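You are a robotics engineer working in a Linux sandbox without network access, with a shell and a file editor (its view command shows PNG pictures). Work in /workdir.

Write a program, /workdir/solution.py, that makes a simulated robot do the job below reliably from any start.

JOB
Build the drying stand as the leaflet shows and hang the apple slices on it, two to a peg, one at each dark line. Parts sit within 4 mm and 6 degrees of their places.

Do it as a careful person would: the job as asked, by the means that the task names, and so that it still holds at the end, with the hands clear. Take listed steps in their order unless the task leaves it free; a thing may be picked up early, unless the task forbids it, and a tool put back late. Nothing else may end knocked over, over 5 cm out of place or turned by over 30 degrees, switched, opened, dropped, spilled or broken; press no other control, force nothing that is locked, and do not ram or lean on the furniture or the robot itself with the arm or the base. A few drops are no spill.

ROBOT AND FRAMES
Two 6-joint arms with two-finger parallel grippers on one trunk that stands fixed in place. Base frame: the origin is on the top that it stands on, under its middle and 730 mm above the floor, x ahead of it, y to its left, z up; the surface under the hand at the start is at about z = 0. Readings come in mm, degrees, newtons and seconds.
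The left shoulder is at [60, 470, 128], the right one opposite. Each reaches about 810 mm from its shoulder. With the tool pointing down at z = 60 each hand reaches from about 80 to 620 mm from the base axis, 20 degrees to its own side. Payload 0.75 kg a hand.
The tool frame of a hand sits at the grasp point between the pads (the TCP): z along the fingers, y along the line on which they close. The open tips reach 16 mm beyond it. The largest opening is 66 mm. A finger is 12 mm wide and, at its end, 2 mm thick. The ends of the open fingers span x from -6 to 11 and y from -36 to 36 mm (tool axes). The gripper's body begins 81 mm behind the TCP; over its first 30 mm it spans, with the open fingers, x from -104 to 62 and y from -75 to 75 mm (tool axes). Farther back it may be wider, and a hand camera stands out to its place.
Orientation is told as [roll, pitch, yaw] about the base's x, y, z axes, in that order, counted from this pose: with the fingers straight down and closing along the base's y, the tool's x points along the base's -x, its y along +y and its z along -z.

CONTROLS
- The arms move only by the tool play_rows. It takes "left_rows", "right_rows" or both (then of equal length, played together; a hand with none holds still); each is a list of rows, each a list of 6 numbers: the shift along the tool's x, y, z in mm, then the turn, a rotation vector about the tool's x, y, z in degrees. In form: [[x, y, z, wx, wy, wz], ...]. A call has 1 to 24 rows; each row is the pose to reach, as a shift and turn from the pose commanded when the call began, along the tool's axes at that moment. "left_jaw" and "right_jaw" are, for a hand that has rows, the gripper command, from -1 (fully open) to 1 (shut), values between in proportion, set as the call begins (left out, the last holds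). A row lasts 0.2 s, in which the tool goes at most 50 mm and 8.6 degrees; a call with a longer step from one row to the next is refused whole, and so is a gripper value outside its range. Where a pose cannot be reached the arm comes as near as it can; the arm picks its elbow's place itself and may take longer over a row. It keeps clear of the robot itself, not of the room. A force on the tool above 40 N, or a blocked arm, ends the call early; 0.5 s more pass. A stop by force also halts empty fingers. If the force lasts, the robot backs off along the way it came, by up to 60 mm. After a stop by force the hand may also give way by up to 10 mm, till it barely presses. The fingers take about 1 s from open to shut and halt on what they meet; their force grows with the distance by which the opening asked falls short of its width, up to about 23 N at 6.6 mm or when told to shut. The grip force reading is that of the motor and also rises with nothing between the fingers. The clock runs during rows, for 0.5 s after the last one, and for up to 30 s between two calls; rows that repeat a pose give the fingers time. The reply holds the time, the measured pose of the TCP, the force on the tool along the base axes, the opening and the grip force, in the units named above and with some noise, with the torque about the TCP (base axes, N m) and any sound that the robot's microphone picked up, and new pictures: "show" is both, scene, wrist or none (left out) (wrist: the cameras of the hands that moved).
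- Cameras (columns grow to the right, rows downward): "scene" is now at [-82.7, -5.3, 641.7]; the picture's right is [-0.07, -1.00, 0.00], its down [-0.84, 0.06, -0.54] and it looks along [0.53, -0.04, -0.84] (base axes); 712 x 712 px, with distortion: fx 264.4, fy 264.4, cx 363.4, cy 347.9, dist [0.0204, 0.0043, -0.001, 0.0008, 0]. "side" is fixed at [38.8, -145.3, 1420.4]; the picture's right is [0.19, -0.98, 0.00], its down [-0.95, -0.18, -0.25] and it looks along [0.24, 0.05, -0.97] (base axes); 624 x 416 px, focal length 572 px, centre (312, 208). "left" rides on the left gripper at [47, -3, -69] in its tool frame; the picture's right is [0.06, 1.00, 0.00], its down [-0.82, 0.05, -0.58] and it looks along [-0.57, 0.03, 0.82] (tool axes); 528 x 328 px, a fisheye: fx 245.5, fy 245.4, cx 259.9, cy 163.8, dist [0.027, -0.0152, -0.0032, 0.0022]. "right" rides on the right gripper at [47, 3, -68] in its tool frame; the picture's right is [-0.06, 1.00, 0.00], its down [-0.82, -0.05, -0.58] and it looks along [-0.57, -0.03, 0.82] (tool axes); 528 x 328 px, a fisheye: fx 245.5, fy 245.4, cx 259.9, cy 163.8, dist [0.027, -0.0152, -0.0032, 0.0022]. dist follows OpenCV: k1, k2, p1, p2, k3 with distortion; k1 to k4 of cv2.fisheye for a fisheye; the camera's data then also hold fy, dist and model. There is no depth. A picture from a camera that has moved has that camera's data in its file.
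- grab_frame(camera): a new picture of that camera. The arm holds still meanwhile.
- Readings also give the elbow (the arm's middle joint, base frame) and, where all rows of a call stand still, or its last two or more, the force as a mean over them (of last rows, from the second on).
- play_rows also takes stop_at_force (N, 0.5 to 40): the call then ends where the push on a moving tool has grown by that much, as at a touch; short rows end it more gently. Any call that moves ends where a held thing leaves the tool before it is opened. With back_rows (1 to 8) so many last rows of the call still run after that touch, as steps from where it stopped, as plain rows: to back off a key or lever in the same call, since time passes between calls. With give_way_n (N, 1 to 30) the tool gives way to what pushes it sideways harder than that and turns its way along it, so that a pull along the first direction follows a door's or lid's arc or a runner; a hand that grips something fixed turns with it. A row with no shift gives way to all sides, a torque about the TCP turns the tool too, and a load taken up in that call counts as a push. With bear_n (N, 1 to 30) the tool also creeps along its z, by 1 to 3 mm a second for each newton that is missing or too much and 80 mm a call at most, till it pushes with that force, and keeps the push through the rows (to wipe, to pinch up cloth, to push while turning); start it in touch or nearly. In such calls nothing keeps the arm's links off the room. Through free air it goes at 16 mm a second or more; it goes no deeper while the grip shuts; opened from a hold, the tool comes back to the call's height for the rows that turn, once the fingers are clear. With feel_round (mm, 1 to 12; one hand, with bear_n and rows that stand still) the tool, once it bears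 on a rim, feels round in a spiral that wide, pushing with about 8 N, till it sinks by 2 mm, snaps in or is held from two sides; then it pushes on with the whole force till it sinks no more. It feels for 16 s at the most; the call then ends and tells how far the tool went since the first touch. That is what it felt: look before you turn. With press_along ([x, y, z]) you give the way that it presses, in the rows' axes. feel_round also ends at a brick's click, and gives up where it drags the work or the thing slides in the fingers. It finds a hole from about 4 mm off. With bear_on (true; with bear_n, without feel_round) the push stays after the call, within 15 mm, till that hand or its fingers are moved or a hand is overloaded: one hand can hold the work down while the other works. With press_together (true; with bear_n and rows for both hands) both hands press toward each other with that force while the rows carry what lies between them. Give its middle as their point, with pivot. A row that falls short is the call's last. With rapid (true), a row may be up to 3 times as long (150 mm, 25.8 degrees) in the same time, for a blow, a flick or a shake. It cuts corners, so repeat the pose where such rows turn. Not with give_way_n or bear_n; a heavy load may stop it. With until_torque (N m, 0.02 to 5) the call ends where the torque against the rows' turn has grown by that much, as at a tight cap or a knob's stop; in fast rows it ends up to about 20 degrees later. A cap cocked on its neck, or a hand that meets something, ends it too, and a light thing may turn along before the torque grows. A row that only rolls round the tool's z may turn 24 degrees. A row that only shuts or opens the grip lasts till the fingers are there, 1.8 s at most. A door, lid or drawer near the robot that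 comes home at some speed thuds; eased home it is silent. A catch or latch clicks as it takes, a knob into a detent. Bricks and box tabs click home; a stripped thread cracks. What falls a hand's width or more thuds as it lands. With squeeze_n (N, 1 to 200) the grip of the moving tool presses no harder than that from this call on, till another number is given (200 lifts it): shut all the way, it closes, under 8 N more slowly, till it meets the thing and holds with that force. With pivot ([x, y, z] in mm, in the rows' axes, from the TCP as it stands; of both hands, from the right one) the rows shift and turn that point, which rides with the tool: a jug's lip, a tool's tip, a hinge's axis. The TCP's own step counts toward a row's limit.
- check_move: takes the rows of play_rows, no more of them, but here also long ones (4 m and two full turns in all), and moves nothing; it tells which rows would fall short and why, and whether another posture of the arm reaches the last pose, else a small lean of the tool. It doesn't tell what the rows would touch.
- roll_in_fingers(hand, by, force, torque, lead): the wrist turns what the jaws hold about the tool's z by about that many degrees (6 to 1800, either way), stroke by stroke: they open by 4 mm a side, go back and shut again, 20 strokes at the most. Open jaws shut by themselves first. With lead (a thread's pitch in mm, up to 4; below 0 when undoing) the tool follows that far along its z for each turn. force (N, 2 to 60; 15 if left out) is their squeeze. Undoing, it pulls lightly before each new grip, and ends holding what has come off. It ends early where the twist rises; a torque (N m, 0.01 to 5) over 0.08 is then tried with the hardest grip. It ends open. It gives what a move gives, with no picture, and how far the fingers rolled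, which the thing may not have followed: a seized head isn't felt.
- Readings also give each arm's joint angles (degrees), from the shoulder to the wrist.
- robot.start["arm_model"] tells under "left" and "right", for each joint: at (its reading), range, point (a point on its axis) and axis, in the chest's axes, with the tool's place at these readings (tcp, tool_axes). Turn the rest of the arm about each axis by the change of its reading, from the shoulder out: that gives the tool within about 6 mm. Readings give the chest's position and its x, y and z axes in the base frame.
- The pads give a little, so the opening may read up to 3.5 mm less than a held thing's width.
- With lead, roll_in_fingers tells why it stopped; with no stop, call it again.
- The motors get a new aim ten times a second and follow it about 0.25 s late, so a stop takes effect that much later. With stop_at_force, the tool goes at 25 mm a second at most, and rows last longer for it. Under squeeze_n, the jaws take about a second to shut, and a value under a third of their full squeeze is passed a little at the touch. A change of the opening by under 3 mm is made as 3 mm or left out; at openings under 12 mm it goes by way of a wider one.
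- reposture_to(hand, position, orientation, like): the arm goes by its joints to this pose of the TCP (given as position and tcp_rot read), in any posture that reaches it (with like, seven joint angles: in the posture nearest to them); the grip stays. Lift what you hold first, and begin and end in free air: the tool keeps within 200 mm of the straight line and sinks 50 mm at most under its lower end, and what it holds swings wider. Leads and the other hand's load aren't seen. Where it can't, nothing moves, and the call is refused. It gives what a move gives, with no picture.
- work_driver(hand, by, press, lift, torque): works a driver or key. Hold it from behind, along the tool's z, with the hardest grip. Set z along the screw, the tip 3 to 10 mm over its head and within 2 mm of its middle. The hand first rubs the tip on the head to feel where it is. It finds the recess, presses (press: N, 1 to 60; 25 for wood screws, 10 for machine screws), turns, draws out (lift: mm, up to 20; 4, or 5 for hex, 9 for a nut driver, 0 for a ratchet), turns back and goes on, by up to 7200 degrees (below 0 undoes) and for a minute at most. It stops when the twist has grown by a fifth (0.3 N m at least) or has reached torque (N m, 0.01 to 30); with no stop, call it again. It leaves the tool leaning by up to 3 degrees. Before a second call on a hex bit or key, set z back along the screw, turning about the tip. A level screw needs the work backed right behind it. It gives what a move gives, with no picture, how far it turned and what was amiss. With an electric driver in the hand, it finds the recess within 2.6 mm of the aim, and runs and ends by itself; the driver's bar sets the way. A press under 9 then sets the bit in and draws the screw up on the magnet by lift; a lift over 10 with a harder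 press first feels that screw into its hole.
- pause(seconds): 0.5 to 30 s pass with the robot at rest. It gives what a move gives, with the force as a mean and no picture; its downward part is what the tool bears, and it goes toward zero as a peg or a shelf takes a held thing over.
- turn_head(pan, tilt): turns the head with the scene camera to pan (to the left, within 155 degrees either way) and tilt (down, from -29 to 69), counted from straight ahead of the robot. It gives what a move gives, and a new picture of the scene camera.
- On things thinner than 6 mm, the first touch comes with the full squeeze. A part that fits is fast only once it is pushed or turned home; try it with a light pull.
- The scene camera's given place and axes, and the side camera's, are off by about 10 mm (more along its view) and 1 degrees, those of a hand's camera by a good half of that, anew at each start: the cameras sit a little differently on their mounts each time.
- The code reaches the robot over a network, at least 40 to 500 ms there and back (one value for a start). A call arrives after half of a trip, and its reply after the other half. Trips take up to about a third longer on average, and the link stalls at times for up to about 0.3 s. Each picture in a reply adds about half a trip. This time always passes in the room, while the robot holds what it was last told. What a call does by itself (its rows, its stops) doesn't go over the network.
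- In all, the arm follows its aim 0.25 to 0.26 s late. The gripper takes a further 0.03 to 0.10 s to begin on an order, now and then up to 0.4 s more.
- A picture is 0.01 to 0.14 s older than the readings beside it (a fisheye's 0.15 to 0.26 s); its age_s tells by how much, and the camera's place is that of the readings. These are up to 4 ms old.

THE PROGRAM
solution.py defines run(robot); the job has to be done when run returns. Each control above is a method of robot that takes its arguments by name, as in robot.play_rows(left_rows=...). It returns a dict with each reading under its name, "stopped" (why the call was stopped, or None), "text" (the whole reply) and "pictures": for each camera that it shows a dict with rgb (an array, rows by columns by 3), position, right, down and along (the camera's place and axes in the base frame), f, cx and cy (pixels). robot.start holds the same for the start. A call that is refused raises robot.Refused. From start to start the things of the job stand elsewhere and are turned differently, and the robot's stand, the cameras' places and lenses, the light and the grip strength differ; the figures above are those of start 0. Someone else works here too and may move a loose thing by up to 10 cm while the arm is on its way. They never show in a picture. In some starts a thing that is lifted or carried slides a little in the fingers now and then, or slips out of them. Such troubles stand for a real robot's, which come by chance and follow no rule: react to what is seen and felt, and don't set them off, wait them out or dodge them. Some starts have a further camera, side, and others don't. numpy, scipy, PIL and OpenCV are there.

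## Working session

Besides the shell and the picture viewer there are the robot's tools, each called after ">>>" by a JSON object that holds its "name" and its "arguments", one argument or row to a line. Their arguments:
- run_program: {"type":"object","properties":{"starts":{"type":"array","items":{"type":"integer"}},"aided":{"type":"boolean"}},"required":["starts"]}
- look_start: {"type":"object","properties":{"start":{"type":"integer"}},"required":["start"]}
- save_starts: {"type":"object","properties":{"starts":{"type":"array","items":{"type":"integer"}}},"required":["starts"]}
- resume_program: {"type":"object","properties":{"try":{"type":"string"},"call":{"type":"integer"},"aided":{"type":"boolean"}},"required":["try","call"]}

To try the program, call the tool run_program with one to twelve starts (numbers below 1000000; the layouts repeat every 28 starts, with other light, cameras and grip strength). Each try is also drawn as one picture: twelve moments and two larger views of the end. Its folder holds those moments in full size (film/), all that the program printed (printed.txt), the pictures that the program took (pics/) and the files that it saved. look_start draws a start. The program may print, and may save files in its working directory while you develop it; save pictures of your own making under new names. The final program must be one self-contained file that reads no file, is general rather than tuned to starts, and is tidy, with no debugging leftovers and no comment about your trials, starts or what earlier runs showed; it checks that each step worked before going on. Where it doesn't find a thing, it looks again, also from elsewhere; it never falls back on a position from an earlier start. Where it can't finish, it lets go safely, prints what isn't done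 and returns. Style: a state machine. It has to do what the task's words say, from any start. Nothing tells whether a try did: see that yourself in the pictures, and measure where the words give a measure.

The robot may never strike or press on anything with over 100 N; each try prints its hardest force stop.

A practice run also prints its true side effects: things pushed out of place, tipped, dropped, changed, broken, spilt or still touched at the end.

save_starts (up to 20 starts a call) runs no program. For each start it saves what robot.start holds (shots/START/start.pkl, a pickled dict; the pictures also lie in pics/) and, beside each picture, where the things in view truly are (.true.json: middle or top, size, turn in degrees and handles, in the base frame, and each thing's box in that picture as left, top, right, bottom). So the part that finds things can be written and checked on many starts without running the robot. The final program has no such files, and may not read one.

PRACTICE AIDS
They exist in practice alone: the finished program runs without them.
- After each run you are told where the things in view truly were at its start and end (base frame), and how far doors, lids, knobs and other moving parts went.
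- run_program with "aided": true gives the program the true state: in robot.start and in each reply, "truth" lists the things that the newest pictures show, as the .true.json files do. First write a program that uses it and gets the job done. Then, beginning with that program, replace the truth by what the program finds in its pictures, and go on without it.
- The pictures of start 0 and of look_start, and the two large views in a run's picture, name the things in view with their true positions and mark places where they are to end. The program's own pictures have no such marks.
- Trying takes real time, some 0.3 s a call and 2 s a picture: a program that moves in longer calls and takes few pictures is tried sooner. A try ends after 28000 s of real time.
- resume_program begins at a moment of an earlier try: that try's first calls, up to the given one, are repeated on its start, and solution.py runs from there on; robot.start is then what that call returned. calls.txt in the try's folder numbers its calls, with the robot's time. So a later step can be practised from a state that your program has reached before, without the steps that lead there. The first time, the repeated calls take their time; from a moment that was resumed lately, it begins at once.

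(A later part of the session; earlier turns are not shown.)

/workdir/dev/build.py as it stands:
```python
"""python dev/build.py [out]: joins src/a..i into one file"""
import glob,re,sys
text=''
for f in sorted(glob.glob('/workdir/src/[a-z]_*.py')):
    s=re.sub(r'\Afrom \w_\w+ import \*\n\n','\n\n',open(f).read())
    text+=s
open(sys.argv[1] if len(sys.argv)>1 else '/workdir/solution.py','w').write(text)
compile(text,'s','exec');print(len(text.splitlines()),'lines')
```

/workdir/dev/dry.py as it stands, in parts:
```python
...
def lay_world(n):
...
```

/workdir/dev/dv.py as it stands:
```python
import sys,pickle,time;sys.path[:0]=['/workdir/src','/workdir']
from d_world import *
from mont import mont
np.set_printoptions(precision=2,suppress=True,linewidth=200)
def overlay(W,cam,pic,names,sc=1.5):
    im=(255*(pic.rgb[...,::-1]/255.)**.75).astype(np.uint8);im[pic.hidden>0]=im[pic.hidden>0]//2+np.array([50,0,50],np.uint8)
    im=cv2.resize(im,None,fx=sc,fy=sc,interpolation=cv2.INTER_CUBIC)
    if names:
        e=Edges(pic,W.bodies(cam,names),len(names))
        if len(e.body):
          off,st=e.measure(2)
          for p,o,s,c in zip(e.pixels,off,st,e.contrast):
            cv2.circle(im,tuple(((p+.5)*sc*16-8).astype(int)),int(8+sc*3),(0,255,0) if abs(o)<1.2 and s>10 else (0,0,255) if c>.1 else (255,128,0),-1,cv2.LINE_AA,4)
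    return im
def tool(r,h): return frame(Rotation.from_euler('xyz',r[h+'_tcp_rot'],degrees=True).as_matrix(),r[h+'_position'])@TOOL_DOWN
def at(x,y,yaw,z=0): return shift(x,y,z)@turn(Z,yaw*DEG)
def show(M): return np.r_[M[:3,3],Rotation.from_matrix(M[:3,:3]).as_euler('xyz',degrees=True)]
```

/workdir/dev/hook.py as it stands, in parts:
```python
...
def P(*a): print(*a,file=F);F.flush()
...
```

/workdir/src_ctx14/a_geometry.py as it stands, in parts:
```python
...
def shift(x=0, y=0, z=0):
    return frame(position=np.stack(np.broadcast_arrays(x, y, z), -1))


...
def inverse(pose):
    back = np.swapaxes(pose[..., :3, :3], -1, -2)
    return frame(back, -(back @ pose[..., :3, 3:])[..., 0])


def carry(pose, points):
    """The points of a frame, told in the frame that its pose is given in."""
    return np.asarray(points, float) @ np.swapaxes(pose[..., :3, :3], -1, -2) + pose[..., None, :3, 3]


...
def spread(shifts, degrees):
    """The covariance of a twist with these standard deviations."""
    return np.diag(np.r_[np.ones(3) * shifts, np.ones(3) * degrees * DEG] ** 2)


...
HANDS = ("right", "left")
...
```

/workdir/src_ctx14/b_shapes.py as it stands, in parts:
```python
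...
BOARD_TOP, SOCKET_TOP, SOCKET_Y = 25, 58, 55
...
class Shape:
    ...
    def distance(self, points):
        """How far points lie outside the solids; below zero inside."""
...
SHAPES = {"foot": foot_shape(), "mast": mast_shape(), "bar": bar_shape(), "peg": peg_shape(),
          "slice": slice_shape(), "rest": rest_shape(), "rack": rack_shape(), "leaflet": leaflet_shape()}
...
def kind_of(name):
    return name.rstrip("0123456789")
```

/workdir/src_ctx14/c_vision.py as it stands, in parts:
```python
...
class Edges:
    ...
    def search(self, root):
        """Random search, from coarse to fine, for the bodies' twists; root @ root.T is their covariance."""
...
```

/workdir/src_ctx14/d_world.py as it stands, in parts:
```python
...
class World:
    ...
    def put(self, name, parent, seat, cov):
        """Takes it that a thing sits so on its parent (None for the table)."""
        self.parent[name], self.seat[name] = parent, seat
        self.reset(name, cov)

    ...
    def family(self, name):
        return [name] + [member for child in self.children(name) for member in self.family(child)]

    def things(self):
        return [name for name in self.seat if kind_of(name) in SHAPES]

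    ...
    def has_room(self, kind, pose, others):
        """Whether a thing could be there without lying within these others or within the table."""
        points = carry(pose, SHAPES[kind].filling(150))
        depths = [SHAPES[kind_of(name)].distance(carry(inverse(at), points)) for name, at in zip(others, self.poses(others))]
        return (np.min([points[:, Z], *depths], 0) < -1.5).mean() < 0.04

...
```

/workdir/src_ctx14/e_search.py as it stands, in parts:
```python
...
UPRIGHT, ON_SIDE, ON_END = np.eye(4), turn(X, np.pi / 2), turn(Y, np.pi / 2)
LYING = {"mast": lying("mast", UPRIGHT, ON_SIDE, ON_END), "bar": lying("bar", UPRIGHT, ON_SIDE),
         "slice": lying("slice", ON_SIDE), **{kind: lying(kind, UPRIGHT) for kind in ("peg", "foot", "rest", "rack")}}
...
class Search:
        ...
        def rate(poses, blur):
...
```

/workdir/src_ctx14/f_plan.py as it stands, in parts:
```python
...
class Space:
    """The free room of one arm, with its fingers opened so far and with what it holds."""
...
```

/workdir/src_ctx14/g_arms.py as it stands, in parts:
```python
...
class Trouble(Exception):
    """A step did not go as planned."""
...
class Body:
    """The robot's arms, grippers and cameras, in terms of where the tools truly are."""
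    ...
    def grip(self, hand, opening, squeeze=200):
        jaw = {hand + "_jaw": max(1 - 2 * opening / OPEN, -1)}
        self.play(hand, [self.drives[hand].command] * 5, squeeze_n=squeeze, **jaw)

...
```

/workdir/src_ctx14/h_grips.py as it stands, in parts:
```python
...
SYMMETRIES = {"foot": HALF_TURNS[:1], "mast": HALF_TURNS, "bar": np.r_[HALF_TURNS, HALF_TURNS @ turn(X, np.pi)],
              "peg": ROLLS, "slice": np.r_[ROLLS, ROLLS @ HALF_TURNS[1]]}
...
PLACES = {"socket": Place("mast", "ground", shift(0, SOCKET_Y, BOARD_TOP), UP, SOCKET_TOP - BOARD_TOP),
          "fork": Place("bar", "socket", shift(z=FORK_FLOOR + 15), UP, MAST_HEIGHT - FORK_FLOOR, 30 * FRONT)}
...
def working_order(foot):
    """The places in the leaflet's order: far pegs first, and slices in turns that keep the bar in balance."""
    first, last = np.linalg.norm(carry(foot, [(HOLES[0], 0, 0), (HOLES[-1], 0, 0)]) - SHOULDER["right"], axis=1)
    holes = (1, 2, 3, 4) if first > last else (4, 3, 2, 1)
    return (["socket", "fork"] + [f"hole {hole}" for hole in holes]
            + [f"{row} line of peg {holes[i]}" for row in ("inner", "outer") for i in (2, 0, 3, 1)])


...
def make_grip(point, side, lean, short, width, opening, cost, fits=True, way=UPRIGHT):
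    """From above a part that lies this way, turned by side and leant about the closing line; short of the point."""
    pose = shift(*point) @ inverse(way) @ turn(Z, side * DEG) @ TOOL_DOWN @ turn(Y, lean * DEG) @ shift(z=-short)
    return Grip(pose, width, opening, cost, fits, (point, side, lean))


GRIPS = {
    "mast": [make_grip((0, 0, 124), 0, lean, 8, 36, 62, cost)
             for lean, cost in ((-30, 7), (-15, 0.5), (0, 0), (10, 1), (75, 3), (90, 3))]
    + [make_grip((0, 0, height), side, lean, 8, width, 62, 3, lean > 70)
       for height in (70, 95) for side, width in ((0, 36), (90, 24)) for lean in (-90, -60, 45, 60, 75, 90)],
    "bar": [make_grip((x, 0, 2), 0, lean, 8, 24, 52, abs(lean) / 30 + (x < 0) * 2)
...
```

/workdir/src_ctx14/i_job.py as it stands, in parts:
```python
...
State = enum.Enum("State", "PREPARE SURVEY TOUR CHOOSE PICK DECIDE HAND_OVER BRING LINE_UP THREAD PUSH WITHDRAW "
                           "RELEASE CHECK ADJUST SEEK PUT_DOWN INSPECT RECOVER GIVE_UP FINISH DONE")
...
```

```bash
cd /workdir/dev; cat dry.py | head -40; grep -n "def has_room" -A14 ../src/d_world.py; grep -n "def finger_section" -A12 ../src/*.py; nproc; free -g
```

```text
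from dv import *
from h_grips import *
from lay import layout
import os
def lay_world(n):
    f=f'/workdir/dev/cache{n}.pkl'
    if not os.path.exists(f):
        D=layout(n);s=pickle.load(open(f'/workdir/shots/{n}/start.pkl','rb'));p=Picture(s['pictures']['scene']);S=Search(p,p.pose);o=S.table_outline();S.keep_to(o)
        P={k:at(*D[v][0]['centre'][:2],D[v][0]['yaw'],15*(k=='bar')) for k,v in dict(foot='drying stand foot',mast='forked mast',bar='cross bar').items()}
        P['leaflet']=S.leaflet()
        for k in('foot','leaflet','mast','bar'): S.blank(SHAPES[kind_of(k)],P[k])
        for k,v,c in(('rest','peg rest','drying peg'),('rack','slice rack','cored apple slice')):
            if v in D: P[k]=at(*D[v][0]['centre'][:2],D[v][0]['yaw'])
            else:
                M=S.find(SHAPES[k],np.eye(4))[0][1];y=D[c][0]['yaw'] if c in D else None
                C=np.array([t['centre'] for t in D.get(c,[])]);P[k]=M
                a=min((show(M)[5]+q for q in((0,180,-180) if k=='rest' else range(-270,360,90))),key=lambda a:abs(a+90));P[k]=at(*M[:2,3],a)
        pickle.dump((P,np.sort(o[:,0])[2:].mean()),open(f,'wb'))
    P,wall=pickle.load(open(f,'rb'));W=World();W.wall=wall;W.lay_table(np.array([(-100,-700),(wall,-700),(wall,700),(-100,700.)]));C=spread(1,1)
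    for k,M in P.items(): W.put(k,None,M,C)
    for i,x in enumerate(REST_SLOTS): W.put(f'peg{i}','rest',shift(x,55,27.4),C)
    for i,(x,y) in enumerate(RACK_SLOTS): W.put(f'slice{i}','rack',shift(x,y,38),C)
    for h in HANDS: W.read_joints(h,solve(h,shift(300,SHOULDER[h][1],320)@TOOL_DOWN));W.opening[h]=66;W.put(h+' camera',h,shift(float(os.environ.get('CX',47)),0,-68),C)
    return W
if __name__=='__main__':
  for n in map(int,sys.argv[1:]) if sys.argv[1:] else range(28):
    W=lay_world(n);filled={'ground':'foot'};out=[];t=time.time()
    for i,k in enumerate(working_order(W.pose('foot'))):
            p=PLACES[k];names=[m for m in W.things() if kind_of(m)==p.kind and m not in filled.values()]
            names.sort(key=lambda m:np.linalg.norm(W.pose(m)[:3,3]-SHOULDER['right']))
            m=names[0];pl=plan_picking(W,m,p,W.pose(filled[p.on]),collections.Counter())
            pp=plan_putting(W,pl.hand,m,pl.grip,p,W.pose(filled[p.on]),collections.Counter())
            out.append('%s%s%s%.0f'%(pl.hand[0].upper(),'>'*(pp.hand!=pl.hand),'/'*(pp.slant!=0),pl.cost));W.put(m,filled[p.on],p.seat,spread(1,1));filled[k]=m
            if i%4==1: out.append('|')
    print('%2d'%n,show(W.pose('foot'))[[0,1,5]].round(),'%.0f'%W.wall,*out,'%.0fs'%(time.time()-t))
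141:    def has_room(self, kind, pose, others):
142-        """Whether a thing could be there without lying within these others or within the table."""
143-        points = carry(pose, SHAPES[kind].filling(150))
144-        depths = [SHAPES[kind_of(name)].distance(carry(inverse(at), points)) for name, at in zip(others, self.poses(others))]
145-        return (np.min([points[:, Z], *depths], 0) < -1.5).mean() < 0.04
146-
147-    def arm_bodies(self, hand):
148-        tool = self.pose(hand)
149-        frames = links(hand, solve(hand, tool))
150-        return [(gripper_shape(round(self.opening[hand])), tool), (UPPER_ARM_SHAPE, frames[1]), (FOREARM_SHAPE, frames[2])]
151-
152-    def bodies(self, camera, names):
153-        """Shapes and poses in the camera's frame: first those named, then all that may lie before or behind them."""
154-        names = names + [name for name in self.things() if name not in names]
155-        eye, *poses = self.poses([camera] + names)
../src/b_shapes.py:287:def finger_section(depth):
../src/b_shapes.py-288-    """The span in x and in y of a finger, so far behind its tip."""
../src/b_shapes.py-289-    return (-5 - 0.3 * depth, 7 + 0.2 * depth), (0.1 * depth, 2 + 0.43 * depth)
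../src/b_shapes.py-290-
../src/b_shapes.py-291-
../src/b_shapes.py-292-@functools.lru_cache(None)
../src/b_shapes.py-293-def gripper_shape(opening):
../src/b_shapes.py-294-    shape, depths = Shape(BLACK), (0, 6, 14, 24, 36, 52, 72, 90)
../src/b_shapes.py-295-    for side, (near, far) in itertools.product((-1, 1), zip(depths, depths[1:])):
../src/b_shapes.py-296-        x, y = finger_section(min(far, 72))
../src/b_shapes.py-297-        across = side * (opening / 2 + np.array([0.1 * near, y[1]]))
../src/b_shapes.py-298-        shape.box((x[0], x[1] + 12 * (far == 72)), across, (16 - near, 16 - far))
../src/b_shapes.py-299-    shape.box((-33, 33), (-78, 78), (-104, -72))
2
               total        used        free      shared  buff/cache   available
Mem:               3           0           3           0           0           3
Swap:              0           0           0
```

```bash
cd /workdir/dev; cat > t96.py <<'E'
from dry import *
def strays(kind,seed,count):
    rng=np.random.default_rng(seed);name={'peg':'peg1','slice':'slice3'}.get(kind,kind);made=0
    while made<count:
        n=rng.integers(28);W=lay_world(n);filled={'ground':'foot'}
        order=working_order(W.pose('foot'));goal=rng.choice([g for g in order if PLACES[g].kind==kind])
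        for k in order[:order.index(goal)]:
            p=PLACES[k];m=[m for m in W.things() if kind_of(m)==p.kind and m not in filled.values() and m!=name][0]
            W.put(m,filled[p.on],p.seat,spread(1,1));filled[k]=m
        a=W.pose(name)[:2,3];b=(W.pose(filled[PLACES[goal].on])@PLACES[goal].seat@shift(*PLACES[goal].out*100))[:2,3]
        xy=a+rng.uniform()*(b-a)+rng.normal(0,60,2);others=[m for m in W.things() if m!=name]
        way=LYING[kind][rng.integers(kind=='mast',len(LYING[kind]))];pose=at(*xy,rng.uniform(0,360))@way
        loc=carry(inverse(W.pose('foot')),[[*xy,0]])[0]
        if abs(loc[0])<150 and abs(loc[1])<75: pose=shift(z=BOARD_TOP)@pose
        if not W.has_room(kind,pose,others) or xy[0]>W.wall-40: continue
        if kind=='peg' and pose[2,3]<10 and rng.uniform()<.6:
            s=rng.choice([-1,1])
            for _ in range(int(rng.uniform(0,120))):
                nxt=pose@shift(s*2.0)
                pts=carry(nxt,[(0,y,0) for y in np.linspace(-108,18,14)])
                if min(SHAPES[kind_of(o)].distance(carry(inverse(W.pose(o)),pts)).min() for o in others)<5.5 or pts[:,0].max()>W.wall-8: break
                pose=nxt
        W.put(name,None,pose,spread(1,1));made+=1
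        yield n,W,name,goal,filled
def takes(W,hand,name,grips,lift,backs):
    poses=shift(z=np.array([0,lift,-3]))@(W.pose(name)@SYMMETRIES[kind_of(name)])[:,None]
    best=np.inf
    for opening in {g.opening for g in grips}:
        tools=(poses@np.array([g.pose for g in grips if g.opening==opening])[:,None,None]).reshape(-1,*poses.shape[1:])
        tools=np.concatenate([tools[:,:1]@shift(z=-np.array(backs)),tools],1)
        best=min(best,rate(Space(W,hand,opening,W.family(name),other_arm=False),tools,(1,3,.5,.5)).min())
    return best
MORE={'peg':[make_grip((0,y,0),side,lean,12,11,22,0,False) for y in (-5,-55,-100) for side in(-90,90) for lean in(-45,-30,-15,0,15,30,45)],
 'slice':[make_grip((0,0,21.2),side,lean,14,20,30,5,False,ON_SIDE) for lean in(-40,-30,-10,10,30,40) for side in (0,)]+[make_grip((0,0,21.2),180,lean,14,20,30,5,False,ON_SIDE) for lean in(-20,0,20)],
 'mast':[make_grip((0,0,h),side,lean,8,w,w+16,3,False) for h in(20,45,120) for side,w in((0,36),(90,24)) for lean in(-120,-90,-60,60,90,120)],
 'bar':[make_grip((x,0,2),0,lean,8,24,40,0,False) for x in(-120,-75,75,120) for lean in(-30,0,30)]+[make_grip((x,0,0),0,lean,8,30,46,5,False,ON_SIDE) for x in(-120,-75,75,120) for lean in(-30,0,30)]}
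if __name__=='__main__':
  kind=sys.argv[1];R=[]
  for n,W,name,goal,filled in strays(kind,1,int(sys.argv[2])):
    r=[]
    for grips,lift,backs in((GRIPS[kind],45,(25,60)),(GRIPS[kind]+MORE[kind],45,(25,60)),(GRIPS[kind],12,(12,25)),(GRIPS[kind]+MORE[kind],12,(12,25))):
        r.append(r[0] if r and r[0] else any(np.isfinite(takes(W,h,name,grips,lift,backs)) for h in HANDS))
    R.append(r)
    if not r[0]: print(n,goal,W.pose(name)[:3,3].round(),'in foot',(inverse(W.pose('foot'))@W.pose(name)@shift(*SHAPES[kind].middle))[:3,3].round(),np.array(r)*1)
  print(kind,np.mean(R,0))
E
(timeout 560 python t96.py peg 100 > /tmp/p.txt 2>&1 &) ; timeout 560 python t96.py slice 100 > /tmp/s.txt 2>&1; sleep 60; cat /tmp/p.txt /tmp/s.txt
```

```text
12 hole 4 [ 324. -228.   30.] in foot [ 52. -37.  30.] [0 1 0 1]
7 hole 1 [524. -63.   6.] in foot [-148. -125.    6.] [0 0 0 0]
4 hole 3 [ 446. -133.   30.] in foot [16. 24. 30.] [0 0 0 0]
12 hole 2 [247. -56.  30.] in foot [-131.  -20.   30.] [0 0 0 0]
26 hole 1 [ 678. -237.   30.] in foot [-86.  22.  30.] [0 0 0 0]
27 hole 4 [261. -55.  30.] in foot [-34. -47.  30.] [0 0 0 0]
10 hole 1 [540. 155.   6.] in foot [-248.   37.    6.] [0 1 0 1]
3 hole 2 [ 509. -257.   30.] in foot [ 71. -60.  30.] [0 0 0 0]
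21 hole 3 [360. -25.  30.] in foot [-110.  -33.   30.] [0 0 0 0]
6 hole 4 [313. -35.   6.] in foot [ -59. -119.    6.] [0 0 1 1]
7 hole 4 [326. -60.  30.] in foot [ 64. -48.  30.] [0 1 0 1]
16 hole 2 [338.  46.   6.] in foot [ 22. 135.   6.] [0 1 0 1]
20 hole 3 [368. 155.   6.] in foot [314. -14.   6.] [0 1 0 1]
3 hole 3 [ 547. -132.   30.] in foot [79. 10. 30.] [0 0 0 0]
8 hole 2 [583.   6.   6.] in foot [ -97. -242.    6.] [0 0 0 0]
16 hole 1 [328.  44.  30.] in foot [-37.  58.  30.] [0 0 0 0]
12 hole 3 [ 236. -133.   30.] in foot [-61. -36.  30.] [0 0 0 0]
14 hole 1 [ 453. -213.   30.] in foot [-68.   4.  30.] [0 0 0 0]
21 hole 4 [477.  11.   6.] in foot [-162.   -0.    6.] [0 0 0 0]
26 hole 2 [ 663. -184.   30.] in foot [-148.  -13.   30.] [0 0 0 0]
24 hole 2 [389. -21.   6.] in foot [  71. -186.    6.] [0 0 0 0]
4 hole 4 [505.  -1.   6.] in foot [  6. 168.   6.] [0 1 0 1]
25 hole 2 [605.  -5.   6.] in foot [ -41. -178.    6.] [0 1 1 1]
22 hole 2 [ 317. -228.   30.] in foot [-78.  33.  30.] [0 0 0 0]
18 hole 3 [405. -53.  30.] in foot [-36. -58.  30.] [0 1 0 1]
16 hole 3 [358.  44.   6.] in foot [-29.  94.   6.] [0 0 0 0]
22 hole 1 [ 474. -125.    6.] in foot [98. 95.  6.] [0 0 0 0]
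27 hole 4 [217. 116.   6.] in foot [-182.  -51.    6.] [0 0 1 1]
14 hole 3 [294. -95.  30.] in foot [112.  48.  30.] [0 1 0 1]
16 hole 1 [258.  29.  30.] in foot [-92.  38.  30.] [0 0 0 0]
8 hole 1 [343. 112.   6.] in foot [  74. -333.    6.] [0 1 0 1]
17 hole 3 [401. 105.   6.] in foot [-222.  -28.    6.] [0 1 0 1]
3 hole 3 [467.  18.   6.] in foot [-16. 251.   6.] [0 0 0 0]
27 hole 2 [266. -16.  30.] in foot [-72. -30.  30.] [0 0 0 0]
6 hole 2 [424.  58.   6.] in foot [-174.   43.    6.] [0 0 0 0]
12 hole 3 [380.  11.   6.] in foot [-175.   28.    6.] [0 0 0 0]
10 hole 4 [418. -48.  30.] in foot [-84. -20.  30.] [0 0 0 0]
14 hole 2 [430.   7.  30.] in foot [108. -65.  30.] [0 1 0 1]
19 hole 3 [490.  55.   6.] in foot [-79. 148.   6.] [0 0 0 0]
25 hole 1 [ 709. -111.    6.] in foot [-195.  -66.    6.] [0 0 0 0]
13 hole 3 [478.  38.   6.] in foot [173. -68.   6.] [0 0 0 0]
peg [0.59 0.71 0.62 0.73]
24 inner line of peg 2 [ 493. -107.   29.] in foot [-57. -69.  29.] [0 0 0 0]
24 outer line of peg 4 [ 283. -184.   29.] in foot [143.  30.  29.] [0 0 0 0]
2 outer line of peg 1 [ 495. -133.   29.] in foot [-19.   1.  29.] [0 0 0 0]
8 inner line of peg 3 [ 416. -170.   29.] in foot [106. -62.  29.] [0 0 0 0]
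21 inner line of peg 1 [ 419. -252.   29.] in foot [100. -27.  29.] [0 0 0 0]
7 outer line of peg 4 [ 463. -233.   29.] in foot [-86.  49.  29.] [0 0 0 0]
27 outer line of peg 1 [ 296. -156.   29.] in foot [112. -11.  29.] [0 0 0 0]
16 inner line of peg 3 [384. -94.  29.] in foot [ 42. -41.  29.] [0 0 0 0]
22 inner line of peg 1 [ 326. -279.   29.] in foot [-115.  -41.   29.] [0 0 0 0]
5 outer line of peg 1 [ 488. -219.   29.] in foot [-74.  32.  29.] [0 0 0 0]
15 inner line of peg 3 [ 439. -123.   29.] in foot [105. -72.  29.] [0 1 1 1]
20 inner line of peg 4 [ 410. -195.   29.] in foot [-82.  -9.  29.] [0 0 0 0]
1 inner line of peg 2 [ 407. -118.   29.] in foot [  3. -54.  29.] [0 0 0 0]
24 outer line of peg 2 [ 617. -199.    4.] in foot [-190.   10.    4.] [0 0 0 0]
25 outer line of peg 4 [ 460. -187.   29.] in foot [100. -55.  29.] [0 0 0 0]
2 inner line of peg 4 [ 414. -111.   29.] in foot [ 60. -26.  29.] [0 0 0 0]
27 outer line of peg 3 [ 239. -162.   29.] in foot [118. -68.  29.] [0 0 0 0]
13 outer line of peg 4 [ 419. -229.   29.] in foot [-95. -72.  29.] [0 1 0 1]
25 inner line of peg 1 [ 672. -218.   29.] in foot [-104.   10.   29.] [0 0 0 0]
9 inner line of peg 2 [ 392. -280.   29.] in foot [149. -50.  29.] [0 1 0 1]
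26 outer line of peg 2 [ 471. -274.   29.] in foot [102.  37.  29.] [0 0 0 0]
12 inner line of peg 1 [ 256. -281.   29.] in foot [103. -62.  29.] [0 0 0 0]
8 outer line of peg 2 [ 577. -161.   29.] in foot [-53. -35.  29.] [0 0 0 0]
1 outer line of peg 1 [ 460. -205.   29.] in foot [82.  9. 29.] [0 0 0 0]
2 outer line of peg 4 [ 386. -195.   29.] in foot [94. 56. 29.] [0 0 0 0]
27 inner line of peg 4 [ 250. -124.   29.] in foot [ 80. -57.  29.] [0 0 0 0]
27 inner line of peg 1 [291.  -7.  29.] in foot [-37. -16.  29.] [0 0 0 0]
13 inner line of peg 3 [ 374. -225.   29.] in foot [-94. -28.  29.] [0 0 0 0]
27 inner line of peg 2 [ 251. -157.   29.] in foot [113. -56.  29.] [0 0 0 0]
18 inner line of peg 2 [437. -33.  29.] in foot [-100.  -23.   29.] [0 0 0 0]
20 outer line of peg 3 [613. -81.   4.] in foot [  10. -223.    4.] [0 0 0 0]
0 outer line of peg 1 [712. -43.   4.] in foot [-215.  -77.    4.] [0 0 0 0]
15 inner line of peg 1 [ 575. -121.   29.] in foot [-30. -57.  29.] [0 0 0 0]
0 inner line of peg 3 [483. -91.  29.] in foot [ 14. -29.  29.] [0 0 0 0]
11 inner line of peg 2 [ 401. -101.   29.] in foot [ 24. -73.  29.] [0 1 0 1]
11 inner line of peg 4 [ 436. -155.   29.] in foot [-12. -19.  29.] [0 0 0 0]
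27 inner line of peg 1 [ 299. -189.   29.] in foot [145.  -8.  29.] [0 0 0 0]
22 inner line of peg 1 [ 387. -243.   29.] in foot [-50. -14.  29.] [0 0 0 0]
14 inner line of peg 4 [ 442. -218.   29.] in foot [-69. -29.  29.] [0 0 0 0]
21 inner line of peg 2 [ 450. -289.   29.] in foot [138.   2.  29.] [0 0 0 0]
9 inner line of peg 1 [ 394. -156.   29.] in foot [ 25. -59.  29.] [0 0 0 0]
5 outer line of peg 2 [ 323. -154.   29.] in foot [ 89. -36.  29.] [0 0 0 0]
13 inner line of peg 4 [ 291. -259.   29.] in foot [-134.   53.   29.] [0 0 0 0]
25 outer line of peg 2 [ 527. -240.   29.] in foot [43.  9. 29.] [0 0 0 0]
slice [0.56 0.6  0.57 0.6 ]
```

```bash
cd /workdir; ls runs | head -100 | tr '\n' ' '; grep -n -i -E "trouble" runs/040_start184/log.txt | cut -c1-120; grep -l -i "left the\|slip\|leaves" runs/*/calls.txt runs/*/printed.txt 2>/dev/null | head -20
```

```text
039_start165 039_start166 039_start167 039_start168 039_start169 039_start170 039_start171 039_start172 039_start173 039_start174 039_start175 039_start176 040_start169 040_start177 040_start178 040_start179 040_start180 040_start181 040_start182 040_start183 040_start184 040_start185 040_start186 040_start187 041_start0 041_start10 041_start13 041_start14 041_start15 041_start2 041_start20 041_start24 041_start3 041_start5 041_start7 041_start9 148:Trouble in PICK: the left arm finds no free way
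232:Trouble in BRING: the left arm finds no free way
744:Trouble in PICK: the right arm was stopped: stopped in row 7 (right hand): the held thing left the tool; the command
runs/039_start169/printed.txt
```

```bash
cd /workdir; sed -n 730,790p runs/040_start184/log.txt | cut -c1-200; cat runs/039_start169/printed.txt | cut -c1-200; sed -n 140,150p runs/040_start184/log.txt | cut -c1-160;  sed -n 222,233p runs/040_start184/log.txt | cut -c1-160
```

```text
      c535 r moved 7.4 miss 0.79 mm 0.33 deg [ 0.18 -0.02  0.11 -0.26 -0.16  0.04] [ 1  1 -1 -1  1 -1]
== c535 t1061 real1201 RELEASE slice4 inner line of peg 2 right
      c536 r moved 7.5 miss 2.40 mm 0.34 deg [ 0.15  0.11  0.14  0.09 -0.07 -0.1 ] [-1  1  1  1 -1  1]
      c539 r moved 54.8 miss 5.15 mm 0.69 deg [-0.03  0.5   0.17 -0.05 -0.04  0.41] [ 1  1 -1  0  1 -1]
   m375 c540 r foot:0.98 mast:0.89 bar:0.98 p0:1.00 p1:0.97 s4:0.93
seated [-0.5 -0.  -0.1  1.5  0.  -0.1]
== c540 t1069 real1210 CHOOSE slice4 inner line of peg 2 None
== c540 t1069 real1210 PICK slice4 inner line of peg 4 None
      c542 r moved 285.6 miss 3.88 mm 0.72 deg [-0.05 -0.9  -0.05  0.02  0.23 -0.22] [-1 -1  1  1 -1  1]
   m376 c543 r rack:0.66 s1:0.93 s5:1.00 s6:0.96 s7:0.93
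      c544 r moved 40.0 miss 1.88 mm 0.36 deg [ 0.07  0.43 -0.02 -0.15 -0.27  0.44] [ 0  1  1 -1 -1  1]
   m377 c545 r rack:0.68 s1:0.99 s5:1.00 s6:0.98 s7:0.88
      c546 r moved 15.4 miss 0.91 mm 0.45 deg [ 0.16 -0.16  0.11  0.09 -0.19 -0.25] [-1  1  1  0 -1 -1]
      c547 r moved 8.7 miss 0.99 mm 0.13 deg [ 0.03  0.18 -0.04 -0.04 -0.2  -0.04] [-1  1  1 -1 -1  1]
Trouble in PICK: the right arm was stopped: stopped in row 7 (right hand): the held thing left the tool; the commanded pose is now the measured one
== c551 t1090 real1232 RECOVER slice5 inner line of peg 4 right
      c558 r moved 287.5 miss 2.95 mm 0.54 deg [ 0.12 -0.05 -0.25  0.06  0.81 -0.01] [-1 -1 -1  1  1  1]
== c559 t1104 real1239 SURVEY slice5 inner line of peg 4 None
   m378 c560 s foot:0.99 mast:0.98 bar:0.93 p0:0.71 p1:0.59 s4:0.73 p2:0.93 p3:0.91
   m379 c560 s rack:0.94 s0:0.90 s1:0.87 s2:0.93 s3:0.94 s6:0.86 s7:0.83
   m380 c560 s rest:0.97
== c560 t1104 real1240 CHOOSE slice5 inner line of peg 4 None
== c560 t1104 real1240 SEEK slice5 inner line of peg 4 None
      c563 r moved 266.2 miss 1.79 mm 0.32 deg [-0.29 -0.1   0.09 -0.12 -0.22 -0.12] [ 1  1  1  1 -1  1]
   m381 c564 r 
   m382 c564 r rack:0.88 s0:0.82 s1:0.98 s2:0.92 s3:0.93 s6:1.00 s7:0.82
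   m383 c564 r 
      c565 r moved 97.5 miss 1.42 mm 0.13 deg [ 0.38  0.23 -0.09  0.04 -0.03  0.36] [ 1 -1  1 -1 -1 -1]
   m384 c566 r 
   m385 c566 r rack:0.96 s0:0.81 s1:0.90 s2:0.93 s3:0.92 s6:0.93 s7:0.90
   m386 c566 r foot:0.98 mast:0.75 p1:0.56 p2:0.93
      c567 r moved 63.3 miss 2.55 mm 0.42 deg [-0.15 -0.08  0.42  0.01 -0.05  0.15] [-1  1 -1  0 -1 -1]
   m387 c568 r 
   m388 c568 r rack:0.60 s0:0.81 s1:0.57 s2:0.98 s3:1.00 s6:0.96 s7:0.69
   m389 c568 r rack:0.59 s0:0.84 s1:0.83 s2:0.98 s3:1.00 s6:0.98 s7:1.00
   m390 c568 r rack:0.57 s0:0.87 s1:0.80 s2:0.96 s3:1.00 s6:1.00 s7:1.00
   m391 c568 r foot:0.99 mast:0.82 p1:0.88
   m392 c568 m s5:0.78
   m393 c568 m s5:0.77
   m394 c568 m s5:0.79
   m395 c568 m s5:0.89
   m396 c568 m s5:0.88
   m397 c568 m s5:0.86
   m398 c568 m 
   m399 c568 m s5:0.00
   m400 c568 m s5:0.00
   m401 c568 m 
   m402 c568 m s5:0.00
   m403 c568 m s5:0.00
   m404 c568 m 
   m405 c568 m s5:0.00
   m406 c568 m s5:0.00
   m407 c568 m 
   m408 c568 m s5:0.00
   m409 c568 m s5:0.00
   m410 c568 m 
   m411 c568 m s5:0.01
   m412 c568 m s5:0.01
   m413 c568 m 
   m414 c568 m s5:0.01
   m415 c568 m s5:0.01
Trouble in BRING: the foot is not where it should be
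Trouble in BRING: the foot is not where it should be
Trouble in PICK: the peg2 is not where it should be
Trouble in BRING: the bar is not where it should be
Trouble in BRING: the right arm was stopped: stopped in row 14 (right hand): the held thing left the tool; the commanded pose is now the measured one
Trouble in PICK: no hand can bring a peg to the hole 4
Trouble in PICK: no hand can bring a peg to the hole 4
Trouble in PICK: no hand can bring a peg to the hole 4
Trouble in PICK: no hand can bring a peg to the hole 4
Trouble in PICK: no hand can bring a peg to the hole 4
Trouble in PICK: no hand can bring a peg to the hole 4
Trouble in PICK: no hand can bring a peg to the hole 4
Trouble in PICK: no hand can bring a peg to the hole 4
Trouble in PICK: no hand can bring a peg to the hole 4
Trouble in PICK: no hand can bring a peg to the hole 4
Trouble in PICK: no hand can bring a peg to the hole 4
Not done: hole 4, inner line of peg 3, inner line of peg 1, inner line of peg 4, inner line of peg 2, outer line of peg 3, outer line of peg 1, outer line of peg 4, outer line of peg 2
   m97 c63 l mast:0.93
     [ 0.5 -0.1  1.8 -0.5 -0.3 -0. ] [-0.3, 1.0, -3.0]
== c63 t134 real158 RELEASE mast socket left
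      c66 l moved 66.8 miss 7.65 mm 0.91 deg [ 0.12 -0.54 -0.43  0.18 -0.01  0.36] [-1  1 -1  1  1  1]
   m98 c67 l foot:0.98 mast:0.90
seated [ 0.1 -0.  -0.7  0.1  0.5  0.4]
== c67 t141 real165 CHOOSE mast socket None
== c67 t141 real165 PICK mast fork None
Trouble in PICK: the left arm finds no free way
== c68 t143 real196 RECOVER bar fork None
      c73 l moved 479.4 miss 2.68 mm 0.40 deg [-0.53 -0.15  0.04 -0.17 -0.14 -0.33] [ 1 -1  1 -1  1  1]
      c88 l moved 33.0 miss 3.69 mm 0.50 deg [-0.13 -0.03 -0.51 -0.15 -0.04  0.4 ] [ 1  1  1  1 -1  0]
   m161 c89 l bar:1.00
      c90 l moved 19.3 miss 1.27 mm 0.54 deg [ 0.15 -0.02 -0.21 -0.13  0.28  0.78] [ 1  1  1  1 -1 -1]
      c91 l moved 6.4 miss 1.98 mm 0.29 deg [-0.16 -0.26 -0.04 -0.3   0.17 -0.02] [ 1  1  1  1 -1 -1]
      c92 l moved 3.1 miss 1.74 mm 0.43 deg [-0.13  0.02  0.42  0.28 -0.24 -0.12] [ 1  1  1  1 -1  0]
      c93 l moved 2.4 miss 0.64 mm 0.18 deg [ 0.06  0.02 -0.21 -0.16  0.15  0.33] [ 1 -1 -1 -1  1  1]
      c97 l moved 40.8 miss 4.42 mm 0.47 deg [-0.05  0.46  0.32  0.07 -0.58 -0.13] [ 0 -1 -1 -1  1  1]
   m162 c98 l bar:1.00
== c98 t232 real358 DECIDE bar fork left
== c98 t232 real358 BRING bar fork left
Trouble in BRING: the left arm finds no free way
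== c98 t232 real366 RECOVER bar fork left
```

```bash
cd /workdir; for d in runs/039_*; do echo $d $(cat $d/printed.txt | cut -c1-110 | tr '\n' '|'); done | cut -c1-400; grep -n -B6 -A3 -i "left the" runs/039_start169/calls.txt | cut -c1-200 | head -30
```

```text
runs/039_start165 The stand is built and all slices hang at their lines.|
runs/039_start166 The stand is built and all slices hang at their lines.|
runs/039_start167 The stand is built and all slices hang at their lines.|
runs/039_start168 The stand is built and all slices hang at their lines.|
runs/039_start169 Trouble in BRING: the foot is not where it should be|Trouble in BRING: the foot is not where it should be|Trouble in PICK: the peg2 is not where it should be|Trouble in BRING: the bar is not where it should be|Trouble in BRING: the right arm was stopped: stopped in row 14 (right hand): the held thing left the tool; the|Trouble in PICK: no hand can bring a peg to the hole 4|Troubl
runs/039_start170 The stand is built and all slices hang at their lines.|
runs/039_start171 The stand is built and all slices hang at their lines.|
runs/039_start172 Trouble in PICK: the bar is not where it should be|The stand is built and all slices hang at their lines.|
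runs/039_start173 The stand is built and all slices hang at their lines.|
runs/039_start174 The stand is built and all slices hang at their lines.|
runs/039_start175 The stand is built and all slices hang at their lines.|
runs/039_start176 The stand is built and all slices hang at their lines.|
```

```bash
cd /workdir; rm -rf runs/039_* runs/040_start1[678]*/lk runs/040_*/pics; cat > dev/exp6.py <<'E'
"""practice only: opens the fingers during the first lift, to exercise the recovery"""
import hook,numpy as np,os,re
J=hook.J
def run(robot,base=0):
    seed=int(re.search(r'start(\d+)',os.getcwd()).group(1)) if 'start' in os.getcwd() else int(abs(robot.start['left_position'][0]*1000))
    R=np.random.default_rng(seed+base);st={}
    def tweak(job):
        goals=[]
        for k,c in (('peg',2),('slice',3),(('mast','bar')[seed%2],1)):
            g=[g for g in J.PLACES if J.PLACES[g].kind==k];goals+=[str(x) for x in R.choice(g,c,replace=False)]
        hook.P('will drop at',goals)
        p0,s0=J.Body.play,J.Body.slide
        def slide(b,hand,tool,*a,**k):
            if job.goal in goals and job.hand==hand and job.state is J.State.PICK:
                goals.remove(job.goal);h=R.uniform(15,45)
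                s0(b,hand,J.shift(z=h)@b.world.pose(hand));b.grip(hand,job.grip.width+6);b.grip(hand,0)
                hook.P('DROPPED',job.part,b.world.pose(job.part)[:3,3].round(),'from',round(h));b.drives[hand].command=None
                raise J.Trouble('dropped on purpose')
            s0(b,hand,tool,*a,**k)
        J.Body.slide=slide
    hook.run(robot,tweak=tweak)
E
cat > solution.py <<'E'
import sys; sys.path.insert(0,'/workdir/dev'); import exp6
def run(robot): exp6.run(robot)
E
df -h /workdir | tail -1
```

```text
/dev/vda        252G  6.6G   75G   9% /
```

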